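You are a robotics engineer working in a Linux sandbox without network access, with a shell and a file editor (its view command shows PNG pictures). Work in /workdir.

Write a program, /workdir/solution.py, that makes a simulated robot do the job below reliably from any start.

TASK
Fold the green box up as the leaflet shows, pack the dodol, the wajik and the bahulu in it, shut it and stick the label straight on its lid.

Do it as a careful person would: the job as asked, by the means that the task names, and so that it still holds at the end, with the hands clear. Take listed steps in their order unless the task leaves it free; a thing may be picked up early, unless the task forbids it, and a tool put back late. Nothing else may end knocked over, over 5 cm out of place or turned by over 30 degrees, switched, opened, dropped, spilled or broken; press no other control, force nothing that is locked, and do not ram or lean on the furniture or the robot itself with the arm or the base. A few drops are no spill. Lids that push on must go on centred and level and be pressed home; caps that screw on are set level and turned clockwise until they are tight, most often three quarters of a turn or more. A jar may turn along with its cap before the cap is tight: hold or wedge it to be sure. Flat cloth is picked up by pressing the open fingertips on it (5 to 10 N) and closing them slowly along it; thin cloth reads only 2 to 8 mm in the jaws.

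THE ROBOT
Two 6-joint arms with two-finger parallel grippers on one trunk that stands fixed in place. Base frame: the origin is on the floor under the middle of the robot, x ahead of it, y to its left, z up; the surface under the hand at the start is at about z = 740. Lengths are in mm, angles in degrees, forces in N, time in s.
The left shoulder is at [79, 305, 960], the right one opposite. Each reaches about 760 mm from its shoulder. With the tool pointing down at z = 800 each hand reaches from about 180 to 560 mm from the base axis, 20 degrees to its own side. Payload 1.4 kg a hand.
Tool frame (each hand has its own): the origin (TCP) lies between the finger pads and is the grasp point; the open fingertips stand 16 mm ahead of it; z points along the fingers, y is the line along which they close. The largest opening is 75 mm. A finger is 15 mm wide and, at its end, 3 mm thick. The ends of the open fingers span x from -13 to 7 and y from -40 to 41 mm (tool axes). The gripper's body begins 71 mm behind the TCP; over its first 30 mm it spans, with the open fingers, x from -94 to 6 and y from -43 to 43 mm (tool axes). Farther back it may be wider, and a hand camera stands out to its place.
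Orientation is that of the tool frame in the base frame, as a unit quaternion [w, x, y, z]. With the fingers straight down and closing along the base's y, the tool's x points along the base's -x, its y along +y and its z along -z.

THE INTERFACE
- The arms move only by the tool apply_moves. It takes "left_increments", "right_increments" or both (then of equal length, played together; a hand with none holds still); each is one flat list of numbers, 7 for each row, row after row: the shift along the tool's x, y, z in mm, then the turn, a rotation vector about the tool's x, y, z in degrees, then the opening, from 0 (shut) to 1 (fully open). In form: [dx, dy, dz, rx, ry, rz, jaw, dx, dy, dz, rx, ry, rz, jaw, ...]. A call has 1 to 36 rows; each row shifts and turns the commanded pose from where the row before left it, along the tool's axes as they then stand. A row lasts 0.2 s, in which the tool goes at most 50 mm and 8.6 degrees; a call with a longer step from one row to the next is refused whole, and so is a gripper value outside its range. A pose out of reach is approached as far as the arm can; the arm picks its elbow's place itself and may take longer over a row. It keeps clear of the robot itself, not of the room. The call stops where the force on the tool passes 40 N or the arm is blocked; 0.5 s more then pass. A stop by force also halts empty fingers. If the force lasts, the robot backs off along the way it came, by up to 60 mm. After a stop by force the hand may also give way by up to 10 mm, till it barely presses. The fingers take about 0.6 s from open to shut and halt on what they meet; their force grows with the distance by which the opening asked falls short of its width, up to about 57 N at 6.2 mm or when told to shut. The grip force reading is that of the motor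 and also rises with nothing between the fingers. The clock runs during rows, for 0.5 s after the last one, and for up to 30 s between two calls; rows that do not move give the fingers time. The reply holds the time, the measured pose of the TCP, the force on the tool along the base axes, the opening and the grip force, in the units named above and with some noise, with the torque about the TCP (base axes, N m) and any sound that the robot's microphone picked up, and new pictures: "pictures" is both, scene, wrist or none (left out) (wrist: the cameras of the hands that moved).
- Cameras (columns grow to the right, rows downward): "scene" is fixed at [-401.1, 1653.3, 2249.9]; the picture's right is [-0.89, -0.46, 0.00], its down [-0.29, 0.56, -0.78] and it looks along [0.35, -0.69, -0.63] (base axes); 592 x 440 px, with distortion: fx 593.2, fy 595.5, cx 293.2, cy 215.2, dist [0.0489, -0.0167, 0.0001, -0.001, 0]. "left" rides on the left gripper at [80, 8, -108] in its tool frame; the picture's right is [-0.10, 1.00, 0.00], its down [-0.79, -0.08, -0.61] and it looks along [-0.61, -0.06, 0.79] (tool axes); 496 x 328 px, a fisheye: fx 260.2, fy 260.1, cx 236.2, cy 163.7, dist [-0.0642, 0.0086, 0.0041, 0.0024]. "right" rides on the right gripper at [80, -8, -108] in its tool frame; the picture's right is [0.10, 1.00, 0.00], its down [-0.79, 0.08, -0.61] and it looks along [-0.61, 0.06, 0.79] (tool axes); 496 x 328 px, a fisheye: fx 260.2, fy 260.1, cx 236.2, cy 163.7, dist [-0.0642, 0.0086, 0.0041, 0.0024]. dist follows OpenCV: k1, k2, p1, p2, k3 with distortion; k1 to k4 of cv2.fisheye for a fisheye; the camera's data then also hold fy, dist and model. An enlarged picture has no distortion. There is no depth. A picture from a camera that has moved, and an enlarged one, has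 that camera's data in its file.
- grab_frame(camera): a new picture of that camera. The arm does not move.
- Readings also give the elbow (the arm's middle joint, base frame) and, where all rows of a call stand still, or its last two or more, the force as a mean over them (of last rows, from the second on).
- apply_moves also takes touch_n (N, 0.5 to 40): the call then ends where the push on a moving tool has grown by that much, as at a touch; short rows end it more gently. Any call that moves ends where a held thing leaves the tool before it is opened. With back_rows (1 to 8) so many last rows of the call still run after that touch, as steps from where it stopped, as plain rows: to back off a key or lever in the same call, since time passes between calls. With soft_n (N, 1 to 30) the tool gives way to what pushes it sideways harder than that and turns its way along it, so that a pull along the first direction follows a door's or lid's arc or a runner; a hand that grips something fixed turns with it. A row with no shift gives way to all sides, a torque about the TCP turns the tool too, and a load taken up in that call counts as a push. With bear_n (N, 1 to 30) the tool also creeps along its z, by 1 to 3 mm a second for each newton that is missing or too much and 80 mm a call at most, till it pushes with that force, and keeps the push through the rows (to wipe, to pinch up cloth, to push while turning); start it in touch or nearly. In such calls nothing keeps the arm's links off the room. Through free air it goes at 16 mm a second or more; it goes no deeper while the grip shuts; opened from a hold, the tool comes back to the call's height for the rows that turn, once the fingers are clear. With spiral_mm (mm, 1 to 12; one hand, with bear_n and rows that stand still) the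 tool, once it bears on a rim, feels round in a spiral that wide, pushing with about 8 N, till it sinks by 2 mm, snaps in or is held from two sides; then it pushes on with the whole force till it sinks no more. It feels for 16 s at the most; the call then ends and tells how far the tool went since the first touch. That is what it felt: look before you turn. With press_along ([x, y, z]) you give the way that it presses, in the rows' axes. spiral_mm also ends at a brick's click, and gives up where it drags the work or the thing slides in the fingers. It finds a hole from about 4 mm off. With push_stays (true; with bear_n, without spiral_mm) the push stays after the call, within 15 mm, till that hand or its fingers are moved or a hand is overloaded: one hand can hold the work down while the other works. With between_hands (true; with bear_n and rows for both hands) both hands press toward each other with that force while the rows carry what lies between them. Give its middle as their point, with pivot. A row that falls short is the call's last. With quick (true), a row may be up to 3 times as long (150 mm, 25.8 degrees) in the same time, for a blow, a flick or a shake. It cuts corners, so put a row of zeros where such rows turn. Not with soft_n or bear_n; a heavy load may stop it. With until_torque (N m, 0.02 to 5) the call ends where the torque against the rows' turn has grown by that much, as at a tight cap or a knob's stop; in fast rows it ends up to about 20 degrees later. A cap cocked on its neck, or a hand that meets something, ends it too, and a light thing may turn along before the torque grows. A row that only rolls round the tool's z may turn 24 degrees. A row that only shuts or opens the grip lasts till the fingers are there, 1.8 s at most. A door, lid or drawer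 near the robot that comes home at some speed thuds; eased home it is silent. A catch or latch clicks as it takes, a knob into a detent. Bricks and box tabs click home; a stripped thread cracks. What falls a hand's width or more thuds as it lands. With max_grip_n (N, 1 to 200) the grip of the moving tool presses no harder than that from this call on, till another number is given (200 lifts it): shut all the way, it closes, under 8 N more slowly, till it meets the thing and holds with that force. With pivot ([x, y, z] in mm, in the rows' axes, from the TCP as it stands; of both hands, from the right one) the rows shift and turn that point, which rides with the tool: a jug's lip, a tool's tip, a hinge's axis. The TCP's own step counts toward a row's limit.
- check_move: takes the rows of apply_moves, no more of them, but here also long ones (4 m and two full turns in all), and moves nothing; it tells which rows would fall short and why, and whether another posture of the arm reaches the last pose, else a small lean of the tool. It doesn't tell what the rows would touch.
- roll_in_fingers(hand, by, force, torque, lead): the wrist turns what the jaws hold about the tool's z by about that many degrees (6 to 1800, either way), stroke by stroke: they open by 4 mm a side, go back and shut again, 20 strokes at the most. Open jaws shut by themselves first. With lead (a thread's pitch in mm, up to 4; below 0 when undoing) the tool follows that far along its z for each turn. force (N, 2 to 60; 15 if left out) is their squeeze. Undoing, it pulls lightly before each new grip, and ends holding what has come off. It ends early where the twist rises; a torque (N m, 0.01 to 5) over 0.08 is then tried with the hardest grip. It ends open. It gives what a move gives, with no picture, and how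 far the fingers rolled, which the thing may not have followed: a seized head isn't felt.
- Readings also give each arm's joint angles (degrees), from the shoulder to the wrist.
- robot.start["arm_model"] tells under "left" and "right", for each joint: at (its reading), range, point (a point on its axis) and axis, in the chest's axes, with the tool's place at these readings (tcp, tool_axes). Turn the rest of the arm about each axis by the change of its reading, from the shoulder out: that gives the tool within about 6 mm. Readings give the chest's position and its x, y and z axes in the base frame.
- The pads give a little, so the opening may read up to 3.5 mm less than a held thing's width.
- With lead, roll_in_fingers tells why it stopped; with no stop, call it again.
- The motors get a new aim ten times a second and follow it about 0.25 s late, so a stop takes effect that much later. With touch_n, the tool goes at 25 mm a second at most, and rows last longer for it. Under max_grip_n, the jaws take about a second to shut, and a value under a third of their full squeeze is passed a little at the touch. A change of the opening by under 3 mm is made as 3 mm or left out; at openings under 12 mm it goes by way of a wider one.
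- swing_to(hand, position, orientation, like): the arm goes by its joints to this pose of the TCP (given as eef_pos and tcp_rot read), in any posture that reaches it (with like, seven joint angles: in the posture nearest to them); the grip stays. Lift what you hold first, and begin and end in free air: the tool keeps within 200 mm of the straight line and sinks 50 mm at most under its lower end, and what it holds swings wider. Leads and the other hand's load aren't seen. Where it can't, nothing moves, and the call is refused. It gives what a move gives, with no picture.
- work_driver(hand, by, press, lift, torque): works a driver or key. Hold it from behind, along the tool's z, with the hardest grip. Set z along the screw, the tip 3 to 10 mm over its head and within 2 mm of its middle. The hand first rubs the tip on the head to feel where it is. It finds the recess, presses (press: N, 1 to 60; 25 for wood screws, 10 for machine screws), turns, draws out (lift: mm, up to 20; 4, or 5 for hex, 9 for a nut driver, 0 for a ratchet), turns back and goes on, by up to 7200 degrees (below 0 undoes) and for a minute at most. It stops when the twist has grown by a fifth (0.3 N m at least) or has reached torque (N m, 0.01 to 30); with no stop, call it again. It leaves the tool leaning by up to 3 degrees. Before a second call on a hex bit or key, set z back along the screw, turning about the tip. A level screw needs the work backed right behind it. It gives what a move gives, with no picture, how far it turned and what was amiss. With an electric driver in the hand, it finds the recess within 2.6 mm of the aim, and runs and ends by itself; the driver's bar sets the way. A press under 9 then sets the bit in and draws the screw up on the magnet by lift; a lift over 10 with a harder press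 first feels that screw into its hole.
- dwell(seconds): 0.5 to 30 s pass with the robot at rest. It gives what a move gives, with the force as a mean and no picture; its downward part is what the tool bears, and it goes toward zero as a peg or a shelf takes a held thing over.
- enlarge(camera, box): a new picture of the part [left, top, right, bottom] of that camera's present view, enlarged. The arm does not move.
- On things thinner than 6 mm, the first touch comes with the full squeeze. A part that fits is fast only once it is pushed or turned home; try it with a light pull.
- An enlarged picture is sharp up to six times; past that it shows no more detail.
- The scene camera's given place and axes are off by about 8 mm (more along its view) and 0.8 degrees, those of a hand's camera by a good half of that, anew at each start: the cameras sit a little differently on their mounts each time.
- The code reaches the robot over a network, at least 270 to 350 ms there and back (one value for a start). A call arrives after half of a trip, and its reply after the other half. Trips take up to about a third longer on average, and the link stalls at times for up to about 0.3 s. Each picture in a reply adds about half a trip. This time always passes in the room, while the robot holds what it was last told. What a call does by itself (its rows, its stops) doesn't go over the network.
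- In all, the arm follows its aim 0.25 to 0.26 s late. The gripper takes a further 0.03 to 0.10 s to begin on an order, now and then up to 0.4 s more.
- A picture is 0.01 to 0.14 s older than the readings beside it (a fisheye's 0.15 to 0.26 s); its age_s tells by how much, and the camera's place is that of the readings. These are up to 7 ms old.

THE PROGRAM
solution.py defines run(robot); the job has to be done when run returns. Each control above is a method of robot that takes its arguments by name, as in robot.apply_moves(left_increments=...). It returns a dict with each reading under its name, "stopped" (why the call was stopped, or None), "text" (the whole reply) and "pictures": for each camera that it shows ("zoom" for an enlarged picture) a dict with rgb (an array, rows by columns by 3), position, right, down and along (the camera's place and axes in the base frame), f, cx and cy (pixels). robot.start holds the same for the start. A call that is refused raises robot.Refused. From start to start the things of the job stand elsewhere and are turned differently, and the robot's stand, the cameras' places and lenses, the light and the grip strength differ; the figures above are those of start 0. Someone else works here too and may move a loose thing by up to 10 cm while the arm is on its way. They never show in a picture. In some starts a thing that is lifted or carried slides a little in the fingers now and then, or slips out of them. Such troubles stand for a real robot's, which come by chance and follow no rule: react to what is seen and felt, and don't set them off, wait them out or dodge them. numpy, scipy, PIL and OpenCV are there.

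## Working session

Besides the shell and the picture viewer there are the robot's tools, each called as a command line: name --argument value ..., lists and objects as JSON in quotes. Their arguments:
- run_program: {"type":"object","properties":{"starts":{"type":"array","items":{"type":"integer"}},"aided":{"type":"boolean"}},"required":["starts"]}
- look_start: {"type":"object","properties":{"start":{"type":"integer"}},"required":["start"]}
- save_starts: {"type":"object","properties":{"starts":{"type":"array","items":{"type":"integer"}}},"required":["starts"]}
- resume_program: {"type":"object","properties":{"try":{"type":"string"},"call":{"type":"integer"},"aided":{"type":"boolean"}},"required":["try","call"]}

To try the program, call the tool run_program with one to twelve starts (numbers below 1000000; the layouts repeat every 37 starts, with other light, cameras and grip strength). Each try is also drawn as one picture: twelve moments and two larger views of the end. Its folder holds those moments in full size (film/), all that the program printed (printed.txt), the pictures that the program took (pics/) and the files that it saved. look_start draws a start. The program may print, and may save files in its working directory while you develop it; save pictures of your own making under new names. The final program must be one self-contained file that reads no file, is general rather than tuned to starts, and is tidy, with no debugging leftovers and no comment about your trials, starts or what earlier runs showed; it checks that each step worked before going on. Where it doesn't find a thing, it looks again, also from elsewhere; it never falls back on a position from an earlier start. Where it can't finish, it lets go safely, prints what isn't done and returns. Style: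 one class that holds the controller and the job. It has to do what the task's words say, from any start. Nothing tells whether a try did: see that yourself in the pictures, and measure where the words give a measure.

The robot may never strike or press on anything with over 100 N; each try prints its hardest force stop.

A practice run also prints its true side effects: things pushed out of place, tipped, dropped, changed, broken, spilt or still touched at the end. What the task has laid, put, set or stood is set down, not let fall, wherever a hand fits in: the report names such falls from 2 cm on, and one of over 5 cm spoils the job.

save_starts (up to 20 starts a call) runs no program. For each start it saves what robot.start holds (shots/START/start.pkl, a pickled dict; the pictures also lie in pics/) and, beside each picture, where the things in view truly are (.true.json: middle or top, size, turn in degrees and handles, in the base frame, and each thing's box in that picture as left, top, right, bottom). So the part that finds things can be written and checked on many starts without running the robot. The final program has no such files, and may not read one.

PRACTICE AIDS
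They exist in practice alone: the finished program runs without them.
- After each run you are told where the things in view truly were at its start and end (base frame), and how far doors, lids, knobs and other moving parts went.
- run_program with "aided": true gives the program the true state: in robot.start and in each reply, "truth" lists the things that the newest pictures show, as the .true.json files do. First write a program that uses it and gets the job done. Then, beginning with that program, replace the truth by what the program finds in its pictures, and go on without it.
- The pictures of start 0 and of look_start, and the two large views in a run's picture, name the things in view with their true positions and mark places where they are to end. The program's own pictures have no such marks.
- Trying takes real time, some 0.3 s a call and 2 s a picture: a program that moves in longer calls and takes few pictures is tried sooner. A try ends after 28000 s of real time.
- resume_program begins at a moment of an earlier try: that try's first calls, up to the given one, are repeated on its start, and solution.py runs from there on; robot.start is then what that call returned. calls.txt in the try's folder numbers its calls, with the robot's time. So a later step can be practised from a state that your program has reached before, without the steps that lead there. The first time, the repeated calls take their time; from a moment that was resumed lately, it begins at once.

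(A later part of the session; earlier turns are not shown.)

```bash
cd /workdir && cat src/20_vision.py
```

```text
    # ---------------------------------------------------------------- the box's shape

    def build_blank(self):
        """The panels, and points along their cut edges and creases."""
        table = dict(MIDDLE_PANELS)
        for h in HANDS:
            for name, (parent, crease, outline) in SIDE_PANELS.items():
                table[f"{h} {name}"] = (f"{h} {parent}" if parent in SIDE_PANELS else parent, -SIDE[h] * X, crease,
                                        (np.array(outline) * (-SIDE[h], 1))[::-SIDE[h]])
        floor = np.array([(-1, -1), (1, -1), (1, 1), (-1, 1)]) * (FLOOR_X, FLOOR_Y)
        self.panels = {"floor": SimpleNamespace(parent=None, outline=floor, line=["floor"])}
        for name, (parent, way, crease, outline) in table.items():
            self.panels[name] = SimpleNamespace(
                parent=parent, way=way, hinge=way * crease + Z * HALF_CARD, axis=np.cross(way, Z),
                outline=np.array(outline, float), line=self.panels[parent].line + [name])
        names = list(self.panels)
        lines = [("floor", "floor", (np.array(SLOT) * (sx, sy))[::sx * sy]) for sx in (1, -1) for sy in (1, -1)]
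        for name, panel in self.panels.items():
            hull = cv2.convexHull(panel.outline.astype(np.float32))[:, 0]
            panel.normals = unit(np.roll(hull, -1, 0) - hull) @ [[0, -1], [1, 0]]
            panel.limits = dot(panel.normals, hull)
            panel.length = norm(panel.outline[0] - panel.outline[-1])
            if panel.parent:
                lines += [(name, name, panel.outline[[-1, 0]]), (panel.parent, name, panel.outline[[0, -1]])]
            if panel.parent and name not in ("back", "lid"):
                lines.append((name, "floor", panel.outline))
        rows = []
        for name, crease, line in lines:
            points, ways = dotted(line, 5.0)
            for point, way in zip(points, ways):
                inside = [p for p in self.panels.values() if p.parent == name and crease == "floor"
                          and abs(point @ p.way[:2] - p.hinge @ p.way) < 2.5]
                if not inside or name == "floor":
                    rows.append((*point, way[1], -way[0], names.index(name), names.index(crease)))
        rows = np.array(rows)
        self.edges = SimpleNamespace(points=np.c_[rows[:, :2], np.full(len(rows), HALF_CARD)],
                                     normals=np.c_[rows[:, 2:4], np.zeros(len(rows))],
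                                     panel=rows[:, 4].astype(int), crease=rows[:, 5].astype(int))
        self.moved_by = np.array([[other in panel.line[1:] for other in names] for panel in self.panels.values()])

    def folded(self, angles=None):
        """Each panel's motion from the flat blank to its place at these crease angles."""
        angles = {**self.angles, **(angles or {})}
        poses = {"floor": np.eye(4)}
        for name, panel in list(self.panels.items())[1:]:
            poses[name] = poses[panel.parent] @ swing(panel.hinge, panel.axis, angles[name])
        return poses

    @property
    def box(self):
        return planar(*self.box_places[-1])

    def hidden(self, eye, points, poses, balls):
        """Which points (box frame) the box itself or an arm hides from the eye."""
        rays = points - eye
        length = norm(rays)
        out = np.zeros(len(points), bool)
        for panel, place in zip(self.panels.values(), poses):
            start, ways = carry(inv(place), eye), rays @ place[:3, :3]
            t = (HALF_CARD - start[2]) / np.where(abs(ways[:, 2]) < 1e-6, 1e-6, ways[:, 2])
            hits = start[:2] + ways[:, :2] * t[:, None]
            out |= (t > 0) & ((1 - t) * length > 1.5) & (hits @ panel.normals.T < panel.limits + 0.5).all(1)
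        centres, radii = balls[0] - eye, balls[1]
        far = norm(centres)
        along = (rays / length[:, None]) @ centres.T
        near = far ** 2 - along ** 2 < (radii + 1.5 + 0.02 * far) ** 2
        return out | (near & (along > 0) & (along < length[:, None] + radii) & (far > 40)).any(1)

    def edge_points(self, eye, angles):
        """The edges of the faces that are turned toward the eye, in the box frame."""
        poses = np.array(list(self.folded(angles).values()))
        e, own = self.edges, poses[self.edges.panel]
        middle = (own[:, :3, :3] @ e.points[..., None])[..., 0] + own[:, :3, 3]
        outward, up = (own[:, :3, :3] @ e.normals[..., None])[..., 0], own[:, :3, 2]
        facing = dot(unit(eye - middle), up)
        fold = np.array([{**self.angles, **angles}[name] for name in self.panels])[e.crease]
        side = np.sign(facing)
        mitre = np.clip(-side * np.tan(np.radians(fold) / 2), -2, 0.6)
        points = middle + HALF_CARD * (up * side[:, None] + outward * mitre[:, None])
        usable = (abs(facing) > 0.15) & ((e.crease == 0) | (fold > 25))
        return points, outward, up, usable, poses

    # ---------------------------------------------------------------- seeing the box

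    def shoot(self, h):
        """A picture of a hand's camera, with what the fitting needs."""
        self.reply = {**self.reply, **self.robot.grab_frame(camera=h)}
        return self.prepare(h, self.reply["pictures"][h])

    def prepare(self, h, camera):
        rgb = cv2.GaussianBlur(camera["rgb"].astype(np.float32), (0, 0), 0.6)
        return SimpleNamespace(hand=h, camera=camera, rgb=rgb, green=rgb[..., 1] - rgb[..., 0], light=rgb.mean(2),
                               q=self.joints(h), arms={k: (self.joints(k), self.width(k)) for k in HANDS})

    def eye(self, view, learnt=None):
        """The true pose of the camera that took a view."""
        a = self.arms[view.hand]
        learnt = a.learnt if learnt is None else learnt
        return self.true_pose(a, view.q, learnt) @ a.mount @ motion(learnt[12:18])

    def arm_balls(self, view, frame):
        return carry(frame, np.vstack([self.true_balls(h, *view.arms[h]) for h in HANDS])), np.tile(self.radii, 2)

    def find_edges(self, view, eye, angles, reach):
        """Looks across each visible edge of the model for the edge in the picture."""
        points, outward, up, usable, poses = self.edge_points(eye[:3, 3], angles)
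        local = inv(eye)
        pixels = project(view.camera, carry(local, points))
        height, width = view.light.shape
        usable &= (abs(pixels - (width / 2, height / 2)) < (width / 2 - 4, height / 2 - 4)).all(1)
        usable &= unit(carry(local, points))[:, 2] > 0.55
        index = np.flatnonzero(usable)
        index = index[~self.hidden(eye[:3, 3], points[index], poses, self.arm_balls(view, eye @ inv(self.eye(view))))]
        points, outward, pixels = points[index], outward[index], pixels[index]
        across = unit(project(view.camera, carry(local, points + np.cross(up[index], outward))) - pixels)[:, ::-1] * (1, -1)
        across *= np.sign(dot(project(view.camera, carry(local, points + outward)) - pixels, across))[:, None]
        offsets = np.arange(-reach - 3.5, reach + 3.6, 0.5)
        line = pixels[:, None] + across[:, None] * offsets[:, None]
        green, light = sample(view.green, line), sample(view.light, line)
        inside, beyond = green[:, :-10], green[:, 10:]
        is_green = inside > 0.17 * light[:, :-10] + 3
        colour = (green[:, 3:-7] - green[:, 7:-3]) / np.maximum(inside, 8)
        shade = abs(light[:, 3:-7] - light[:, 7:-3]) / (light[:, :-10] + light[:, 10:] + 10) * 2
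        on_green = (beyond > 0.17 * light[:, 10:] + 3) & (np.minimum(green[:, 7:-3], green[:, 8:-2]) > 0.15 * light[:, 7:-3])
        found, strength = peak(is_green * np.where(on_green, np.minimum(shade * 1.5, shade * 0.3 + 0.2), colour),
                               offsets[5:-5], reach)
        return SimpleNamespace(index=index, points=points, across=across, target=pixels + across * found[:, None],
                               off=found, strength=strength, poses=poses)

    def fit_box(self, view, eye, guess, spread, reaches):
        """Fits the camera's pose (box frame) and the creases to a view.

        spread: how far the box (shift, yaw) and the camera (turn, shift) may be off.
        """
        names, free = list(self.panels), self.unsure
        columns = [names.index(name) for name in free]
        prior = np.r_[spread[0], spread[0], spread[1], [spread[2]] * 3, [spread[3]] * 3, list(free.values())] ** -2.0
        x, start = np.zeros(len(prior)), eye

        def state():
            return (inv(planar(*x[:3], 0)) @ start @ motion(x[3:9]),
                    {name: guess.get(name, self.angles[name]) + d for name, d in zip(free, x[9:])})

        for reach in reaches:
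            eye, angles = state()
            e = self.find_edges(view, eye, angles, reach)
            good = e.strength > 0.14
            index, points, across, off = e.index[good], e.points[good], e.across[good], e.off[good]
            local = carry(inv(eye), points)
            slope = np.stack([dot(project(view.camera, local + d * 0.1) - project(view.camera, local), across) * 10
                              for d in np.eye(3)], -1)
            in_box = slope @ eye[:3, :3].T
            parts = [in_box[:, :2], np.radians(np.cross(points, in_box)[:, 2:]),
                     -np.radians(np.cross(local, slope)), -slope]
            for name, column in zip(free, columns):
                panel, place = self.panels[name], e.poses[column]
                parts.append((np.radians(np.cross(points - carry(place, panel.hinge), in_box) @ (place[:3, :3] @ panel.axis))
                              * self.moved_by[self.edges.panel[index], column])[:, None])
            jacobian, change = np.hstack(parts), np.zeros(len(x))
            trust = np.clip(e.strength[good] / 0.5, 0.25, 1) ** 2 * np.where(self.edges.crease[index] > 0, 0.3, 1)
            for scale in (reach, reach / 2, reach / 3, reach / 4, reach / 4):
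                weight = trust / (1 + ((off - jacobian @ change) / scale) ** 2) ** 2 / max(1, reach / 2) ** 2
                normal, pull = jacobian.T @ (jacobian * weight[:, None]), jacobian.T @ (weight * off)
                change = np.linalg.solve(normal + np.diag(prior), pull - prior * x)
            x = x + change
        eye, angles = state()
        normal, pull = normal[3:, 3:], pull[3:] - normal[3:] @ change
        creases = np.linalg.inv(normal[6:, 6:] + np.diag(prior[9:]))
        hit = np.zeros(len(e.index), bool)
        hit[good] = abs(off - jacobian @ change) < 1.3
        doubt = np.diag(np.linalg.inv(jacobian.T @ (jacobian * weight[:, None]) + np.diag(prior))) ** 0.5
        return SimpleNamespace(
            eye=eye, angles=angles, moved=x[:3], doubt=dict(zip(free, doubt[9:])), place_doubt=doubt[:3],
            hits=hit.sum(), share=hit.mean() if len(hit) else 0.0, score=hit.sum() - 0.7 * (~hit).sum(), edges=e, hit=hit,
            seen={name: hit[(self.edges.panel[e.index] == k) & (self.edges.crease[e.index] == 0)] for k, name in enumerate(names)},
            normal=normal[:6, :6] - normal[:6, 6:] @ creases @ normal[6:, :6],
            pull=pull[:6] - normal[:6, 6:] @ creases @ (pull[6:] - prior[9:] * x[9:]))

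    # ---------------------------------------------------------------- learning the arms

    def fit_mount(self, view):
        """Finds how the camera sits on the open hand, from the fingers' outline."""
        h = view.hand
        a = self.arms[h]
        points, ways = (np.vstack(v) * (1, SIDE[h], 1) for v in zip(*(dotted(np.array(line, float), 2.5)
                                                                     for line in GRIPPER_OUTLINE)))
        image = view.rgb[..., 1]
        dark = np.median(image[-38:-13, 170:330])
        x, prior = np.zeros(6), ARM_SPREAD[12:18] ** -2.0

        def pixels(x, ahead=0.0):
            return project(view.camera, carry(inv(a.mount @ motion(x)), points + ways * ahead))

        for reach in (24, 18, 12, 8, 4, 2, 2):
            here = pixels(x)
            across = unit(pixels(x, 0.2) - here)[:, ::-1] * (SIDE[h], -SIDE[h])
            offsets = np.arange(-reach - 4, reach + 4.1, 0.5)
            line = sample(image, here[:, None] + across[:, None] * offsets[:, None])
            off, strength = peak((line[:, 8:-4] - line[:, 4:-8]) * (line[:, :-12] < dark * 1.6)
                                 * (line[:, 12:] > 1.35 * line[:, :-12]), offsets[6:-6], reach)
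            jacobian = np.stack([dot(pixels(x + d * 0.01) - here, across) * 100 for d in np.eye(6)], -1)
            change = np.zeros(6)
            for scale in (reach, reach / 2, reach / 4, reach / 4):
                weight = (strength > 12) / (1 + ((off - jacobian @ change) / scale) ** 2) ** 2 / max(1, reach / 2) ** 2
                normal = jacobian.T @ (jacobian * weight[:, None]) + np.diag(prior)
                change = np.linalg.solve(normal, jacobian.T @ (weight * off) - prior * x)
            x = x + change
        if (weight > 0.5).mean() < 0.55:
            return False
        a.mean[12:18] = a.learnt[12:18] = x
        a.weight[12:18, 12:18] = np.linalg.inv(np.linalg.inv(normal) + np.diag([0.05] * 3 + [0.3] * 3) ** 2)
        return True

    def look_errors(self, looks):
        """How far the model is off at some looks of one hand, its slopes, and the unknowns that these belong to."""
        h, size = looks[0].hand, len(ARM_MEAN)
        many = SimpleNamespace(hand=h, **{k: np.array([getattr(look, k) for look in looks])
                                          for k in ("q", "eye", "place")})
        places = np.array(self.box_places)[many.place]

        def error(d):
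            return six(inv(planar(*(places + d[size:]).T) @ many.eye) @ self.eye(many, self.arms[h].learnt + d[:size]))

        off = error(np.zeros(size + 3))
        slopes = np.stack([(error(d * 0.01) - off) * 100 for d in np.eye(size + 3)], -1)
        return off, slopes, [np.r_[np.arange(size) + HANDS.index(h) * size, 2 * size + 3 * k + np.arange(3)]
                             for k in many.place]

    def remember(self, view, fit):
        """Keeps what a fit tells about the camera's pose over the box, and learns from it."""
        soften = np.linalg.inv(np.eye(6) + fit.normal * LOOK_NOISE ** 2)
        look = SimpleNamespace(hand=view.hand, q=view.q, eye=fit.eye, place=len(self.box_places) - 1,
                               normal=soften @ fit.normal, pull=soften @ fit.pull)
        if self.looks and not self.touched:
            off, slope, index = (v[0] for v in self.look_errors([look]))
            noise = np.linalg.inv(look.normal + 1e-4 * np.eye(6))
            off = off - noise @ look.pull
            self.touched = off @ np.linalg.solve(slope @ self.doubt[np.ix_(index, index)] @ slope.T + noise, off) > 60
        if self.touched:
            place = self.eye(view) @ inv(fit.eye)
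            self.box_places.append(np.r_[place[:2, 3], heading(place)])
            look.place, self.touched = look.place + 1, False
        self.looks.append(look)
        self.adjust()

    def adjust(self, rounds=2):
        """Finds the arms' errors and the box's places that agree best with all the looks."""
        size = len(ARM_MEAN)
        for _ in range(rounds):
            normal = np.diag(np.r_[np.zeros(2 * size), np.full(3 * len(self.box_places), 1e-3)])
            pull = np.zeros(len(normal))
            for i, (h, a) in enumerate(self.arms.items()):
                own = np.arange(size) + i * size
                normal[np.ix_(own, own)] += a.weight
                pull[own] -= a.weight @ (a.learnt - a.mean)
                looks = [look for look in self.looks if look.hand == h]
                for look, off, slope, index in zip(looks, *self.look_errors(looks)) if looks else ():
                    force = look.pull - look.normal @ off
                    look.misfit = force @ np.linalg.solve(look.normal + 1e-3 * np.eye(6), force)
                    trust = 1 / (1 + look.misfit / 40) if len(looks) > 4 else 1
                    normal[np.ix_(index, index)] += trust * slope.T @ look.normal @ slope
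                    pull[index] += trust * slope.T @ force
            change = np.linalg.solve(normal, pull)
            for i, a in enumerate(self.arms.values()):
                a.learnt = a.learnt + change[i * size:(i + 1) * size]
            self.box_places = list(self.box_places + change[2 * size:].reshape(-1, 3))
        self.doubt = np.linalg.inv(normal)
        for a in self.arms.values():
            a.goal = self.true_pose(a, a.q, a.learnt)

    def look(self, h, view=None, guesses=({},)):
        """Looks at the box and updates its place and its creases. Returns the fit if the box was seen."""
        view, fits = view or self.shoot(h), []
        known = sum(look.hand == h for look in self.looks) > 4
        fine, wide = (6, 4, 3, 2, 2), (20, 16, 12, 8, 5, 3, 2, 2)

        def starts():
            if known:
                yield self.box, (3, 1, 0.5, 2), fine if len(guesses) == 1 else wide[2:]
            if self.box_places:
                yield self.box, (15, 4, 0.7, 3) if known else (20, 5, 4, 20), wide
            if not any(fit.share > 0.6 for fit in fits):
                for place in self.spot_box(view):
                    yield place, (20, 6, 0.7, 3) if known else (25, 6, 4, 20), wide

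        for place, spread, reaches in starts():
            fits += [self.fit_box(view, inv(place) @ self.eye(view), guess, spread, reaches) for guess in guesses]
            if self.box_places and max(fit.share for fit in fits) > 0.7:
                break
        fit = max(fits, key=lambda fit: fit.score, default=None)
        if fit is None or fit.hits < 50 or fit.share < 0.55:
            return None
        for name, doubt in fit.doubt.items():
            self.angles[name], self.unsure[name] = fit.angles[name], min(self.unsure[name], max(1.5 * doubt, 1.0))
        self.remember(view, fit)
        return fit

    def vantages(self, h, target, far=(190, 290), count=500):
        """Free poses in which a hand's camera looks down on a point, and how far the arm has to go for each."""
        a = self.arms[h]
        turns = (spin(self.random.uniform(-32, 32, (count, 3)) * (1, 1, 0), 1.0)
                 @ spin(Z, self.random.uniform(-180, 180, count)) @ spin(Y, 180))
        goals = placed(turns, target, carry(a.mount, unit((0, -0.27, 1)) * self.random.uniform(*far, (count, 1))))
        q, spare = self.motor_angles(h, goals)
        goals, q = goals[spare > 5], q[spare > 5]
        body = self.body(h, q, OPEN)
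        good = np.minimum(self.room(body), self.gap(body[:, 1], self.box_slabs())) > 14
        good &= goals[:, 2, 3] > TABLE + 45
        return goals[good], norm((q[good] - a.q) * (2, 2, 1.5, 1, 1, 0.7))

    def insight(self, h, goal, names):
        """How well a hand's camera would see, from a pose, the worst of some creases and the box as a whole."""
        eye = inv(self.box) @ goal @ self.arms[h].mount
        points, outward, up, usable, poses = self.edge_points(eye[:3, 3], {})
        local = carry(inv(eye), points)
        usable &= (abs(project(self.robot.start["pictures"][h], local) - (248, 150)) < (230, 140)).all(1) & (local[:, 2] > 0)
        hand = self.hand_balls(h, inv(self.box) @ goal, OPEN), self.radii[:len(self.hand)]
        usable[usable] = ~self.hidden(eye[:3, 3], points[usable], poses, hand)
        rays = points - eye[:3, 3]
        across = unit(np.cross(np.cross(up, outward), rays)) / norm(rays)[:, None]
        seen = [usable.sum() / 130]
        for name in names:
            k, panel = list(self.panels).index(name), self.panels[name]
            moves = np.cross(poses[k, :3, :3] @ panel.axis, points - carry(poses[k], panel.hinge))
            seen.append(norm(dot(moves, across) * usable * self.moved_by[self.edges.panel, k]) / 0.6)
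        return min(*seen, 1.2)

    def inspect(self, h, after, disturbed=()):
        """Finds out how the creases stand that a step should have brought to these angles."""
        before = {name: self.angles[name] for name in after}
        guesses = [{name: before[name] + (after[name] - before[name]) * t for name in after} for t in (1, 0, 0.55, 1.25)]
        self.angles.update(after)
        self.unsure.update({name: max(self.unsure[name], 2.5) for name in self.unsure if abs(self.angles[name]) > 8})
        self.unsure.update({**dict.fromkeys(disturbed, 7.0), **dict.fromkeys(after, 12.0)})
        names = [name for name in after if "top" not in name]
        middle = np.mean([carry(self.folded()[name], [*self.panels[name].outline.mean(0), 0]) for name in ["floor", *names]], 0)
        for attempt in range(6):
            hand = h if attempt % 3 < 2 else OTHER[h]
            if attempt or self.insight(hand, self.arms[hand].goal, names) < 0.7:
                goals, far = self.vantages(hand, carry(self.box, middle))
                near = np.argsort(far + (far < 35 * bool(attempt)) * 500)[:30]
                if not len(near):
                    continue
                best = max(near, key=lambda k: self.insight(hand, goals[k], names) - far[k] / 400 + self.random.uniform(0, 0.1))
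                self.reach(hand, goals[best], OPEN)
            fit = self.look(hand, guesses=guesses if after else ({},))
            if fit and all(fit.doubt[name] < 4 + 5 * ("inner" in name) and fit.seen[name].sum() >= 0.4 * len(fit.seen[name]) for name in names):
                return True
            self.unsure.update(dict.fromkeys(after, 12.0))
        return False

    def calibrate(self, h, count):
        """Looks at the flat blank from postures that differ widely."""
        a, n = self.arms[h], 3000
        tips = np.c_[self.random.uniform(220, 470, n), self.box[1, 3] + self.random.uniform(-240, 240, n),
                     TABLE + self.random.uniform(95, 190, n)]
        goals = pose(spin(np.c_[self.random.uniform(-42, 42, (n, 2)), np.zeros(n)], 1.0)
                     @ spin(Z, self.random.uniform(-180, 180, n)) @ spin(Y, 180.0), tips)
        q, spare = self.motor_angles(h, goals)
        goals, q = goals[spare > 8], q[spare > 8]
        local = carry(inv(goals @ a.mount) @ self.box, self.edges.points[::6])
        pixels = project(self.robot.start["pictures"][h], local)
        good = (((pixels > 10) & (pixels < (485, 230))).all(-1) & (local[..., 2] > 0)).mean(-1) > 0.55
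        body = self.body(h, q[good], OPEN)
        good[good] = np.minimum(self.room(body), self.apart(body, self.stance(OTHER[h]))) > 25
        goals, q = goals[good], q[good] * (2, 2, 1.5, 1, 1, 0.5)
        chosen = [norm(q - q.mean(0)).argmax()]
        while len(chosen) < min(count, len(q)):
            chosen.append(norm(q[:, None] - q[chosen]).min(1).argmax())
        while chosen:
            nearest = min(chosen, key=lambda k: norm(q[k] - a.q * (2, 2, 1.5, 1, 1, 0.5)))
            chosen.remove(nearest)
            if self.route(h, goals[nearest], OPEN) is not None:
                self.travel(h, goals[nearest], OPEN)
                self.look(h)

    def top_view(self, view, cell=6.0, height=0.0):
        """The view laid onto the table: colours, where they count, and the cells' places."""
        grid = np.stack(np.meshgrid(np.arange(-120, 1000, cell), np.arange(-720, 720, cell), [TABLE + height],
                                    indexing="ij"), -1)[:, :, 0]
        local = carry(inv(self.eye(view)), grid)
        pixels = project(view.camera, local).astype(np.float32)
        rgb = cv2.remap(view.rgb, pixels[..., 0], pixels[..., 1], cv2.INTER_LINEAR)
        seen = cv2.remap(self.free_pixels(view), pixels[..., 0], pixels[..., 1], cv2.INTER_NEAREST) > 0
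        return rgb, seen & (unit(local)[..., 2] > 0.55), grid

    def free_pixels(self, view):
        """The part of a view that no arm covers."""
        free = np.ones(view.light.shape, np.uint8)
        centres, radii = self.arm_balls(view, inv(self.eye(view)))
        for centre, radius, pixel in zip(centres, radii, project(view.camera, centres)):
            if norm(centre) > 40 and centre[2] > 0:
                size = view.camera["f"] * np.arcsin(min(0.99, (radius + 3) / norm(centre))) + 3
                cv2.circle(free, tuple(pixel.astype(int)), int(size), 0, -1)
        return free

    def spot_box(self, view):
        """Poses at which the box, as it is folded, covers the green of a view."""
        red, green, blue = np.moveaxis(view.rgb, -1, 0)
        evidence = np.where((green > 1.25 * red + 4) & (green > 1.08 * blue + 3), 1.0, -1.0) * self.free_pixels(view)
        grid = np.stack(choices(np.arange(-225, 230, 25.0), np.arange(-105, 280, 25.0), [HALF_CARD]), -1)
        points = np.vstack([carry(fold, grid[(grid[:, :2] @ panel.normals.T < panel.limits).all(1)])
                            for panel, fold in zip(self.panels.values(), self.folded().values())])
        known = len(self.looks) > 8
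        middle, spread = (self.box_places[-1], np.array([130, 130, 35])) if known else ((380, 0, 0), np.array([250, 330, 180]))
        places = middle + spread * self.random.uniform(-1, 1, (3000 if known else 9000, 3))
        for size in (24, 16, 10, 6, 4):
            local = carry(inv(self.eye(view)) @ planar(*places.T), points)
            pixels = project(view.camera, local).astype(np.float32)
            scores = (cv2.remap(evidence, pixels[..., 0], pixels[..., 1], cv2.INTER_NEAREST) * (local[..., 2] > 0)).sum(1)
            best = []
            while len(best) < 4 and scores.max() > 15:
                best.append(places[scores.argmax()])
                scores[norm(wrap((places - best[-1]) * (0.25, 0.25, 1))) < 18] = 0
            if not best:
                return []
            places = np.vstack([best, np.repeat(best, 250, 0) + self.random.normal(0, size, (250 * len(best), 3)) * (1, 1, 0.4)])
        return [planar(*place) for place in best]
```

```bash
cd /workdir && cat src/40_fold.py src/99_run.py ex/dev.py ex/x2.py mk.sh dry.py
```

```text
    # ---------------------------------------------------------------- folding

    def moment(self, name, angle):
        """The moment (N mm) that holds a crease at an angle."""
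        rest = self.angles[name]
        rest = max(rest, SET_SHARE * (angle - YIELD)) if angle > rest else rest
        rest = min(rest, SET_SHARE * (angle + YIELD)) if angle < -YIELD else rest
        return CREASE * self.panels[name].length * (angle - rest)

    @staticmethod
    def rest_after(peak, seconds):
        return SET_SHARE * (peak - YIELD * np.exp(-seconds / CREEP))

    def flap_angle(self, name):
        return self.angles[name] + (self.angles[name.replace("inner", "top")] if "inner" in name else 0)

    @staticmethod
    def flap_at(name, angle):
        """The crease angles that turn a flap. An inner wall turns about two creases."""
        return {name: angle / 2, name.replace("inner", "top"): angle / 2} if "inner" in name else {name: angle}

    def lever_step(self, name, top):
        """One finger presses on a flat flap's crease, the other takes its edge, and the hand tips it up."""
        panel, (length, spots) = self.panels[name], FLAPS[name]
        spot, flip, lean = choices(spots, (1, -1), (0, 8, -8))
        crease, x = panel.hinge + panel.axis * spot[:, None] + Z * HALF_CARD, panel.axis * flip[:, None]
        turns = aimed(-Z * cos(lean[:, None]) + x * sin(lean[:, None]), x)
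        outward = np.sign(turns[:, :, 1] @ panel.way)
        rest = max(self.flap_angle(name), 0)
        depth = length * sin(rest)

        def on(angle, along, up=0, jaw=None, share=1.0, **more):
            heel = along * (np.exp(1j * np.radians(angle)) if along > 0 else 1)
            span = length * np.exp(1j * np.radians(angle)) - heel
            jaw = jaw or np.sqrt(abs(span) ** 2 - depth ** 2)
            tilt = np.degrees(np.angle(span) - np.arcsin(depth / abs(span))) - 3
            at = np.c_[-6.3 * np.sign(lean), -outward * jaw / 2, 0 * lean]
            goal = placed(spin(panel.axis, tilt) @ turns, crease + panel.way * heel.real + Z * (heel.imag + up), at)
            return to(goal, jaw=jaw, at=at * (1, share, 1), angles={name: angle}, **more)

        start, share = length * cos(rest) + 6.5 - OPEN, self.random.uniform(0.5, 0.75)
        lift = [on(rest + top * t, min(start + 2.5, -3) * (1 - t)) for t in np.linspace(0, 1, 7)[1:]]
        step = self.step(
            "lever " + name, self.lever, abs(lean) / 1.5, (name, panel.parent),
            above=[on(rest, start, 50, OPEN)], near=[on(rest, start, 9, OPEN)],
            press=[on(rest, start, 0, OPEN, 0.2, force=-3 * Z, rows=2), to(rows=2),
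                   on(rest, start, 0, OPEN, share, force=-LEVER_PRESS * Z, rows=2), on(rest, start + 2.5, share=share, rows=4)],
            lift=lift, leave=[on(rest + top, -6, 0, OPEN, force=0 * Z, rows=2), on(rest + top / 2, -8, 8, OPEN), on(rest + 8, start, 60, OPEN)])
        step.phases["lift"] = [dict(way, jaw=0) for way in [dict(step.phases["press"][-1], rows=2), *lift]]
        step.seconds = 14 * (top < 40)
        step.after = {name: max(rest, self.rest_after(rest + top, step.seconds))}
        return step

    def lever(self, job):
        self.begin(job)
        self.play(job, "near")
        self.settle(job.hand)
        self.play(job, "press", max_grip_n=200)
        self.play(job, "lift", max_grip_n=self.random.uniform(9, 12.5))
        if job.step.seconds:
            self.wait(job.step.seconds)
        self.play(job, "leave", max_grip_n=200)

    def pinch_ways(self, name, spots, leans, angle=90.0, depth=26.0):
        """Waypoints that close a hand on a raised flap and stand it at an angle; the grip on it; the costs."""
        panel, rest = self.panels[name], self.flap_angle(name)
        length = FLAPS[name][0]
        spot, flip, lean = choices(spots, (1, -1), leans)
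        x = panel.axis * flip[:, None]
        turns = aimed(-panel.way * cos(lean[:, None]) + x * sin(lean[:, None]), x)
        outward = -np.sign(turns[:, 2, 1])
        frame = self.folded(self.flap_at(name, angle))[name]
        depth = min(depth, length * sin(min(rest, 90)) + 1)

        def at_edge(a, jaw, clear=0, up=0, **more):
            edge = carry(self.folded(self.flap_at(name, a))[name], panel.hinge + panel.way * length + panel.axis * spot[:, None])
            at = np.c_[-6.3 * np.sign(lean), outward * (jaw / 2 - clear), 0 * lean]
            along = frame[:3, :3] @ panel.way
            return to(placed(frame[:3, :3] @ turns, edge + along * (up - depth), at), jaw=jaw,
                      angles=self.flap_at(name, a), **more)

        if rest < angle - 22:
            wide = min(depth / np.tan(np.radians(rest + 90 - angle)) + 24, OPEN)
            rises = np.linspace(rest, angle, 2 + int((angle - rest) / 11))
            close = [at_edge(a, min(depth / np.tan(np.radians(a + 90 - angle)) + 4, wide - 6), -1.5, force=-2.5 * Z, rows=2)
                     for a in rises[:-1]]
            ways = [at_edge(rest, wide, 7, depth + 22), at_edge(rest, wide, 7), *close]
        else:
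            ways = [at_edge(rest, 36, 18, depth + 22), at_edge(rest, 36, 18)]
        ways.append(at_edge(angle, 0, rows=3, force=-2 * Z))
        return ways, inv(frame) @ ways[-1]["goal"], abs(lean) / 5 + abs(angle - 90) / 8

    def pinch(self, job):
        self.play(job, "pinch", max_grip_n=200)
        if self.width(job.hand) > 7:
            raise Snag("the flap is not in the fingers")

    def letting_go(self, name, grip, angles):
        frame = self.folded(angles)[name]
        along = frame[:3, :3] @ self.panels[name].way
        return [to(frame @ grip, jaw=0, angles=angles, force=0 * Z), to(jaw=34, rows=2), to(shift(along * 55) @ frame @ grip)]

    def fold_step(self, name, peak, seconds, angle):
        """A hand pinches a raised flap and bends it over, against the table."""
        ways, grip, costs = self.pinch_ways(name, FLAPS[name][1], (0, 15, -15, 30, -30, 42, -42), angle)
        rest = max(self.flap_angle(name), self.rest_after(peak, seconds) - 9 * ("inner" in name))

        def at(a):
            angles = self.flap_at(name, a)
            frame = self.folded(angles)[name]
            moment = self.moment(name, angles[name]) * (a > rest)
            hinge = carry(inv(grip), self.panels[name].hinge + self.panels[name].axis * (grip[:, :3, 3] @ self.panels[name].axis)[:, None, None])
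            lever = (inv(frame @ grip)[:, :3, :3] @ self.panels[name].way) * -moment / 6
            return to(frame @ grip, jaw=0, angles=angles, force=-6 * Z, at=hinge[:, 0] + lever)

        loose = max(min(angle, rest + 35), rest)
        step = self.step(
            f"fold {name} {peak}", self.fold, costs, (name, self.panels[name].parent), above=ways[:1], pinch=ways[1:],
            over=[at(a) for a in np.linspace(angle, peak, 2 + int((peak - angle) / 14))[1:]],
            back=[at(a) for a in np.linspace(peak, loose, 2 + int((peak - loose) / 20))[1:]],
            leave=self.letting_go(name, grip, self.flap_at(name, loose)))
        step.seconds, step.after = seconds, self.flap_at(name, rest)
        return step

    def fold(self, job):
        self.begin(job)
        self.pinch(job)
        self.play(job, "over")
        if job.step.seconds:
            self.wait(job.step.seconds)
        self.play(job, "back")
        self.play(job, "leave")

    def handles(self):
        """Grips on the standing flaps, by which the box can be slid."""
        steps = []
        for name, (_, spots) in FLAPS.items():
            parent = self.folded()[self.panels[name].line[-2 - ("inner" in name)]]
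            if self.flap_angle(name) > 30 and parent[2, 2] > cos(12):
                for angle in (90, 70) if self.flap_angle(name) < 70 else (90,):
                    ways, grip, costs = self.pinch_ways(name, spots, (0, 20, -20), angle)
                    steps.append(self.step("slide by " + name, self.slide, costs, (name, self.panels[name].parent), above=ways[:1], pinch=ways[1:],
                                           leave=self.letting_go(name, grip, self.flap_at(name, angle))))
                    steps[-1].after = self.flap_at(name, max(self.flap_angle(name), self.rest_after(angle, 8)))
        return steps

    def against(self, name, angles, turns, points):
        """Poses in which shut fingers lie against the outer face of a panel, and how far they had to give way."""
        panel, frame = self.panels[name], self.folded(angles)[name]
        goals = pose(turns, carry(frame, points))
        balls, radii = carry(inv(frame) @ goals, self.fingers[:, :3]), self.fingers[:, 3]
        inside = (balls[..., :2] @ panel.normals.T < panel.limits + radii[:, None]).all(-1)
        depth = np.where(inside, balls[..., 2] + radii, 0).max(-1)
        goals = shift(-frame[:3, 2] * depth[:, None]) @ goals
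        goals[:, 2, 3] = np.maximum(goals[:, 2, 3], 8)
        return goals, depth

    def push_step(self, name, peak, seconds):
        """Shut fingers push a standing flap over, while the other hand holds the box."""
        panel, rest = self.panels[name], self.angles[name]
        if "ear" in name:
            radius, spots = 38, (86 * np.sign(panel.outline[0, 1]) * panel.axis[1],)
        else:
            radius, spots = FLAPS[name][0] - 16, FLAPS[name][1]
        turns, tilts = uprights((14, 28, 40))
        k, spot, follow = choices(range(len(turns)), spots, (0, 0.45) if "ear" in name else (0,))
        axis = self.folded()[name][:3, :3] @ panel.axis
        points = (panel.hinge + panel.way * radius + panel.axis * spot[:, None]) * (1, 1, 0)
        after = max(rest, self.rest_after(peak, seconds))
        depths = []

        def at(a, clear=0, up=0, share=None):
            goals, depth = self.against(name, {name: a}, spin(axis, follow * (a - peak)) @ turns[k], points)
            normal = self.folded({name: a})[name][:3, 2]
            depths.append(depth)
            force = self.moment(name, a) if share is None else self.moment(name, peak) * share
            return to(shift(Z * up - unit(normal * (1, 1, 0.01)) * clear) @ goals, jaw=0, angles={name: a}, force=normal * force / radius)

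        start, angles = [at(rest, 14, 65), at(rest, 14)], np.linspace(rest, peak, 10)
        over = [at(a) for a in angles]
        step = self.step(
            "push " + name, self.push, tilts[k] / 5 + np.max(depths, 0) / 3, (name,), True, above=start[:1],
            first=start[1:] + over[:6], second=over[6:8], third=over[8:],
            leave=[at(after + (peak - after) * t, share=t) for t in (0.66, 0.33, 0)] + [at(after - 4, 8, share=0), at(after - 4, 8, 65, 0)])
        step.seconds, step.after = seconds, {name: after}
        return step

    def push(self, job):
        self.begin(job)
        scale = self.bend(job, "first", "second", "third", seconds=job.step.seconds)
        self.play(job, "leave", scale)
        self.end(job)

    def linked(self, name, grip, angles, wall, far, share=1.0):
        """A waypoint for a hand that holds a panel and bends a wall's crease and the crease at its far end."""
        frames, panel = self.folded(angles), self.panels[wall]
        near, beyond = self.moment(wall, angles[wall]), self.moment(far, angles[far])
        goal, normal = frames[name] @ grip, max(near - beyond, 1) / WALL
        along = np.clip(near / normal, -40, 140)
        point = carry(frames[wall], panel.hinge + panel.way * along) + panel.axis * (goal[:, :3, 3] @ panel.axis)[:, None]
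        force = frames[wall][:3, :3] @ (Z * normal - panel.way * max(6, 0.8 * normal * sin(min(angles[wall], 90))))
        return to(goal, jaw=0, angles=angles, force=force * share, at=carry(inv(goal), point[:, None])[:, 0])

    def back_step(self, wing, peak, seconds, lid):
        """A hand takes the lid by a wing and swings the back wall over. The lid is left leaning back."""
        panel = self.panels[wing]
        frames, start = self.folded({wing: 90}), self.angles["back"]
        flip, lean, tilt = choices((1, -1), range(-45, 46, 9), (0, -14, 14))
        slope = start + self.angles["lid"]
        x = panel.axis * flip[:, None]
        turns = aimed(-panel.way * cos(lean[:, None]) + Y * sin(lean[:, None]), x)
        grip = swing(panel.hinge, panel.axis, tilt) @ pose(turns, panel.hinge + panel.way * 20 + Y * (172 + 14 * sin(lean[:, None])))
        goal, up = frames[wing] @ grip, frames["lid"][:3, 2]
        after = {"back": max(start, self.rest_after(peak, seconds)), "lid": min(self.angles["lid"], -self.rest_after(-lid, seconds))}

        def at(back, lid, share=1.0):
            return self.linked(wing, grip, {"back": back, "lid": lid, wing: 90}, "back", "lid", share)

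        over = [at(start + (peak - start) * t, slope + (peak + lid - slope) * t - start - (peak - start) * t)
                for t in np.linspace(0, 1, 11)[1:]]
        back = [at(after["back"] + (peak - after["back"]) * t, after["lid"] + (lid - after["lid"]) * t) for t in (0.66, 0.33)]
        for way, t in zip(back, (0.66, 0.33)):
            way["force"] = unit(way["force"]) * norm(over[-1]["force"]) * t
        step = self.step(
            f"back {wing} {peak}", self.swing_back, abs(lean) / 12 + abs(tilt) / 4, (wing,), True, above=[to(shift(up * 60) @ goal, jaw=36)],
            pinch=[to(goal), to(jaw=0, rows=3)], first=over[:5], second=over[5:8], third=over[8:],
            leave=back + self.letting_go(wing, grip, {**after, wing: 90}))
        step.seconds, step.after = seconds, after
        return step

    def swing_back(self, job):
        self.begin(job)
        self.pinch(job)
        scale = self.bend(job, "first", "second", "third", seconds=job.step.seconds)
        self.play(job, "leave", scale)
        self.end(job)

    def raise_step(self, side, slope):
        """A hand pinches an inner wall and stands its outer wall up."""
        name, outer = side + " inner", side + " outer"
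        ways, grip, costs = self.pinch_ways(name, (0, 22, -22), (0, 15, -15, 30, -30))
        fold = self.flap_angle(name)

        def at(a, top):
            return {outer: a, **self.flap_at(name, top - a)}

        over = [self.linked(name, grip, at(92 * t, 90 + (slope - 90) * t), outer, name) for t in np.linspace(0, 1, 8)[1:]]
        rest = self.rest_after(92, 4)
        step = self.step(
            "raise " + side, self.swing_back, costs + (120 - slope) / 3, (name,), True, above=ways[:1], pinch=ways[1:],
            first=over[:3], second=over[3:5], third=over[5:], leave=self.letting_go(name, grip, at(rest + 4, min(rest + fold, slope))))
        step.seconds, step.after = 4, {outer: rest}
        return step

    def roll_step(self, side, deep):
        """One finger rolls the inner wall in, the other backs the outer wall, and both squeeze the tabs home."""
        name, outer = side + " inner", side + " outer"
        panel, fold, start = self.panels[name], self.flap_angle(name), self.angles[outer]
        spot, flip, lean, tilt = choices((0, 12, -12, 24, -24), (1, -1), (0, 12, -12, 24, -24), (25, 15))
        x = panel.axis * flip[:, None]
        turns = aimed(-Z * cos(lean[:, None]) + x * sin(lean[:, None]), x)
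        inward = -np.sign(turns[:, :, 1] @ panel.way)

        def at(a, bent, radius, jaw, share, force, clear=0, up=0, **more):
            angles = {outer: a, **self.flap_at(name, bent)}
            frame = self.folded(angles)[name]
            point = carry(frame, (panel.hinge + panel.way * radius + panel.axis * spot[:, None]) * (1, 1, 0))
            tip = np.c_[-6.3 * np.sign(lean), inward * (jaw / 2 + 2.7 * (a + bent < 170)), 0 * lean]
            goal = placed(spin(panel.axis, -tilt * share) @ turns, point + panel.way * clear + Z * up, tip)
            return to(goal, jaw=jaw, angles=angles, at=tip, force=frame[:3, 2] * force * (1 if jaw > 50 else Z), **more)

        step = self.step(
            "roll " + side, self.roll, abs(lean) / 4 + abs(spot) / 7 + (25 - tilt) / 3, (name, outer, side + " top", f"{side} front ear", f"{side} back ear"), True,
            above=[at(start, fold, 38, 66, 1, 0, 14, 45)],
            over=[at(start, fold, 38, 66, 1, 0, 14), at((start + 80) / 2, fold + 8, 38, 66, 1, 1.5), at(80, max(fold + 16, 60), 38, 66, 1, 2.5),
                  at(85, max(fold + 20, 80), 38, 66, 1, 4), at(88, 100, 38, 66, 1, 5)],
            down=[at(90, 104, 38, 46, 1, 5, rows=3), at(90, 120, 38, 43, 0.6, 5, rows=2), at(90, 136, 40, 37, 0.3, 5, rows=2),
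                  at(90, 152, 40, 28, 0, 5, rows=2), at(90, 166, (40 + deep) / 2, 20, 0, 4, rows=2), at(90, 174, deep, 14, 0, 2, rows=2)],
            squeeze=[at(90, 180, deep, 10, 0, 0), to(jaw=0, force=-4 * Z, rows=4)],
            leave=[to(jaw=30, force=0 * Z, rows=2), at(90, 180, deep, 30, 0, 0, -10, 75)])
        step.after = {outer: 90, **self.flap_at(name, 180)}
        return step

    def roll(self, job):
        self.begin(job)
        for phase in ("over", "down", "squeeze", "leave"):
            self.play(job, phase, max_grip_n=200)
        self.end(job)

    def folding_steps(self):
        """The steps that can come next, each with its rank. There are none once the tray stands."""
        a, steps = self.angles, []
        for name, enough, peak, seconds in (*((f"{h} inner", 35, 115, 0) for h in HANDS), *((f"{h} wing", 82, 152, 14) for h in HANDS),
                                            ("tuck", 84, 155, 14), ("front", 81, 148, 22)):
            angle = self.flap_angle(name)
            if angle > enough or a["back"] > 20 or ("inner" in name and a[name.replace("inner", "outer")] > 20):
                continue
            if angle < 13:
                steps += [(rank, self.lever_step, name, top) for rank, top in ((2, 48), (4, 38), (12, 28))]
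                continue
            steps += [(0, self.fold_step, name, peak, seconds, tilt) for tilt in (90, 72)]
            if angle < 38:
                steps += [(rank, self.fold_step, name, top, 0, tilt) for rank, top in ((3, 110), (3.5, 92)) for tilt in (90, 72)]
            else:
                steps.append((1, self.push_step, name, peak, seconds))
        if not steps and a["back"] < 81:
            steps = [(0, self.back_step, h + " wing", 148, 22, -100) for h in HANDS]
        for side in HANDS if not steps else ():
            ears = [name for name in (side + " front ear", side + " back ear") if a[name] < 73]
            if ears:
                steps += [(0, self.push_step, name, 143, 10) for name in ears]
            elif a[side + " outer"] < 40:
                steps += [(0, self.raise_step, side, slope) for slope in (120, 100)]
            elif self.flap_angle(side + " inner") < 170:
                steps += [(0, self.roll_step, side, 48), (1, self.roll_step, side, 36)]
        return [(rank, make(*args)) for rank, make, *args in steps]

    def advance(self, steps):
        """Does the best of some steps that can be done. Where there is no good one, it moves the box."""
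        ranked = sorted(((rank + 3 * self.failures.get(step.title, 0), step) for rank, step in steps), key=lambda s: s[0])

        def first(steps):
            return next(filter(None, (self.arrange(step, self.box) for step in steps)), None)

        job = (first(step for rank, step in ranked if rank < 10) or self.shift_for([step for rank, step in steps if rank < 10])
               or first(step for rank, step in ranked if rank >= 10))
        if not job:
            raise Snag("no step can be done with the box where it is")
        before = dict(self.angles)
        try:
            job.step.run(job)
        except Snag as snag:
            self.recover(snag)
        self.inspect(job.hand, job.step.after, job.step.disturbs)
        if hasattr(job, "way"):
            self.failures = {}
        elif all(abs(self.angles[name] - before[name]) < 3 for name in job.step.after):
            self.failures[job.step.title] = self.failures.get(job.step.title, 0) + 1


def run(robot):
    Packer(robot).work()

import os, pickle, re, time, traceback
np.set_printoptions(precision=1, suppress=True, linewidth=220)
START = int(re.findall(r'start(\d+)', os.getcwd() + 'start0')[0])
OUT = open('out.txt', 'w', buffering=1)
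def short(k): return ''.join(w[0] for w in k.split()) if ' ' in k else k
def say(*a): __import__('builtins').print(*a, file=OUT)
class Spy:
    def __init__(s, robot):
        s.r, s.start, s.n, s.truth, s.Refused = robot, robot.start, 0, {}, robot.Refused
        s.note(robot.start)
    def note(s, r):
        s.fresh = {t['name']: t for t in r.get('truth', [])}; s.truth.update(s.fresh)
        for k, v in r.items():
            if ('sound' in k or 'heard' in k or 'micro' in k): say('   SOUND', k, v)
        if r.get('stopped'): say('   STOPPED', r['stopped'])
        return r
    def __getattr__(s, k):
        f = getattr(s.r, k)
        def g(**kw): s.n += 1; return s.note(f(**kw))
        return g
class Dev(Packer):
    def __init__(s, robot):
        s.views = []; super().__init__(Spy(robot))
    def now(s, n): return s.robot.truth.get('green box ' + {'front': 'front wall', 'back': 'back wall', 'tuck': 'tuck flap'}.get(n, n.replace('inner', 'inner wall').replace('outer', 'outer wall').replace('top', 'wall top').replace('wing', 'lid wing')), {}).get('now', 0.0)
    def cheat(s):
        for n in list(s.panels)[1:]: s.angles[n] = s.now(n)
    def state(s, tag, *hs):
        o = f"[{s.robot.n}] {tag} t={s.reply['t']}"
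        B = s.box
        for h in hs:
            M = s.where(h); o += f" | {h[0]} tip{carry(inv(B), M[:3, 3])} err{(M[:3, 3] - s.arms[h].goal[:3, 3]) @ B[:3, :3]} F{s.reply[h + '_wrist_force'] @ B[:3, :3]} w{s.width(h)}"
        tr = s.robot.fresh.values()
        say(o, *[f"B{t['centre'][0]:.0f},{t['centre'][1]:.0f},{t['centre'][2]:.0f},{t['yaw']:.0f},{t['tilt']}" for t in tr if t['name'] == 'green box'],
            *[''.join(w[0] for w in t['name'].split()[2:]) + '=%.1f' % t['now'] for t in sorted(tr, key=lambda t: t['name']) if 'now' in t and abs(t['now']) > .5])
    def look(s, h, view=None, guesses=({},)):
        view = view or s.shoot(h); t = time.time(); n = len(s.box_places)
        a0, u0, b0 = dict(s.angles), dict(s.unsure), s.box_places[-1:]; f = super().look(h, view, guesses)
        s.views.append(dict(h=h, n=s.robot.n, reply={k: v for k, v in s.reply.items() if k not in ('pictures', 'text')}, camera=view.camera, q=view.q, force=s.arms[h].force, contact=s.arms[h].contact, truth=dict(s.robot.truth), angles=a0, unsure=u0, guesses=guesses, learnt={k: s.arms[k].learnt for k in HANDS}, box=b0, arms=view.arms, fit=f and dict(eye=f.eye, normal=f.normal, pull=f.pull), place=len(s.box_places) - 1))
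        say(f"  look {h} [{s.robot.n}]", 'NONE' if f is None else f"hits {f.hits} {f.share:.2f} misfit {s.looks[-1].misfit:.0f} place {s.box_places[-1]} {'NEW' * (len(s.box_places) > n)} " + ' '.join(f'{short(k)}={v:.0f}({s.now(k):.0f})~{f.doubt[k]:.1f}' for k, v in f.angles.items() if abs(v - s.now(k)) > 3 or k in guesses[0]), f'{time.time() - t:.1f}s')
        return f
    def dump(s):
        pickle.dump(dict(views=s.views, start={k: v for k, v in s.robot.start.items()}, learnt={h: s.arms[h].learnt for h in HANDS}), open('log.pkl', 'wb'))
def run(robot):
    p = Dev(robot)
    try: experiment(p)
    except Exception: say(traceback.format_exc())
    p.dump()
def _begin(s, job):
    g = job.step.goals[job.index, 0]
    say(f"=== {job.step.title} by {job.hand} t={s.reply['t']} cost {job.cost:.0f} along {g[:3, 2] * 10} box {s.box_places[-1]}", 'to %s' % np.r_[job.way[-1, :2, 3], heading(job.way[-1])] if hasattr(job, 'way') else ''); Packer.begin(s, job)
def _play(s, job, phase, scale=1.0, **o):
    Packer.play(s, job, phase, scale, **o); s.state(f'{phase} x{scale:.2f}', job.hand)
Dev.begin, Dev.play = _begin, _play
def _recover(s, e): say('SNAG', e); Packer.recover(s, e)
Dev.recover = _recover
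def print(*a): pass

def truth_obstacles(p):
    T = p.robot.truth; off = np.eye(4)
    t = T.get('green box')
    if t: off = p.box @ inv(planar(*t['centre'][:2], t['yaw'])); off = shift(p.box[0, 3] - t['centre'][0], p.box[1, 3] - t['centre'][1], 0)
    for k in ('dodol', 'wajik', 'bahulu'):
        if k in T: p.obstacles[k] = (off @ planar(*T[k]['centre'][:2], T[k]['yaw']), np.array([-23, -42.5, 0]), np.array([23, 42.5, 18]))
    if 'label' in T:
        L = off @ planar(*T['label']['centre'][:2], T['label']['yaw'])
        p.obstacles['feeder'] = (L, np.array([-60, -18, 0]), np.array([60, 104, 76]))
        p.obstacles['label'] = (L, np.array([-30, -40, 70]), np.array([30, 40, 78]))
    p.obstacles['leaflet'] = (planar(720, 0, 0) @ swing(np.zeros(3), Y, 25.), np.array([0, -150, 0]), np.array([60, 150, 220]))
    p.table_edge = 120
def start_up(p):
    views = {h: p.prepare(h, p.robot.start['pictures'][h]) for h in HANDS}
    for h in HANDS:
        a = p.arms[h]
        if hasattr(p.robot.r, 'err'): a.mean[12:18] = a.learnt[12:18] = p.robot.r.err[h][12:18] + p.random.normal(0, 1, 6) * np.repeat((.08, .5), 3); a.weight[12:18, 12:18] = np.diag(np.repeat((.1, .6), 3) ** -2.)
        else: say(p.fit_mount(views[h]))
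        p.look(h, view=views[h])
    truth_obstacles(p)
    for h in HANDS: p.park(OTHER[h]); p.calibrate(h, 9); say(p.arms[h].learnt)
    truth_obstacles(p)
def experiment(p):
    start_up(p)
    for k in range(32):
        t = time.time(); steps = p.folding_steps()
        if not steps: say('TRAY DONE'); break
        say(f'steps {time.time() - t:.1f}s', [s.title for r, s in steps][:6])
        try: p.advance(steps)
        except Snag as e: p.recover(e); p.inspect('left', {})
#!/bin/bash
# mk.sh [experiment]: builds solution.py
cd /workdir
if [ -z "$1" ]; then cat src/*.py > solution.py; else cat src/[0-8]*.py ex/dev.py ex/$1.py > solution.py; fi
python3 -m pyflakes solution.py 2>/dev/null; python3 -c "import ast;ast.parse(open('solution.py').read())"
import glob, pickle, sys, time, os, json
os.environ['OPENBLAS_NUM_THREADS']='1'
exec(''.join(open(f).read() for f in sorted(glob.glob('/workdir/src/[0-8]*.py'))))
np.set_printoptions(precision=0, suppress=True, linewidth=200)
class Dry(Packer):
    def begin(s, job): s.job=job; raise Snag('dry')
    def recover(s, e): pass
    def inspect(s, h, after, disturbed=()):
        s.angles.update(after); j=s.job
        if hasattr(j,'way'):
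            s.box_places.append(np.r_[j.way[-1,:2,3],heading(j.way[-1])]+s.random.normal(0,1,3)*(4,4,2)); s.log.append('>%d,%d,%d'%tuple(s.box_places[-1]))
        else: s.log.append(j.step.title.replace('left ','l').replace('right ','r').replace('lever ','L').replace('fold ','F').replace('push ','P').replace(' ','').replace('wing','w').replace('inner','i').replace('front','f').replace('back','b').replace('ear','e').replace('tuck','t'))
def load(n):
    st=pickle.load(open(f'shots/{n}/start.pkl','rb')); p=Dry(SimpleNamespace(start=st)); p.log=[]
    T={t['name']:t for f in glob.glob(f'shots/{n}/pics/*.true.json') for t in json.load(open(f))['things']}
    p.box_places=[np.r_[T['green box']['centre'][:2],T['green box']['yaw']]]
    for k in ('dodol','wajik','bahulu'):
        if k in T: p.obstacles[k]=(planar(*T[k]['centre'][:2],T[k]['yaw']),np.array([-23,-42.5,0]),np.array([23,42.5,18]))
    if 'label' in T:
        L=planar(*T['label']['centre'][:2],T['label']['yaw'])
        p.obstacles['feeder']=(L,np.array([-60,-18,0]),np.array([60,104,76])); p.obstacles['label']=(L,np.array([-30,-40,70]),np.array([30,40,78]))
    p.obstacles['leaflet']=(planar(max(620,carry(p.box,p.edges.points)[:,0].max()+20),0,0)@swing(np.zeros(3),Y,20.),np.array([0,-400,0]),np.array([200,400,220]))
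    p.table_edge=min(200,p.box[0,3]-60); p.T=T
    return p
if __name__=='__main__':
  for n in eval(sys.argv[1]):
    p=load(n); t=time.time(); res='LONG'
    try:
        for k in range(45):
            steps=p.folding_steps()
            if not steps: res='ok'; break
            p.advance(steps)
    except Snag as e: res='STUCK '+str(sorted({s.title for r,s in steps}))
    print(n,p.box_places[0],res,'%d steps %d slides %.0fs'%(len(p.log),sum(x[0]=='>' for x in p.log),time.time()-t),' '.join(p.log) if res!='ok' or len(sys.argv)>2 else ' '.join(x for x in p.log if x[0]=='>'),flush=True)
```

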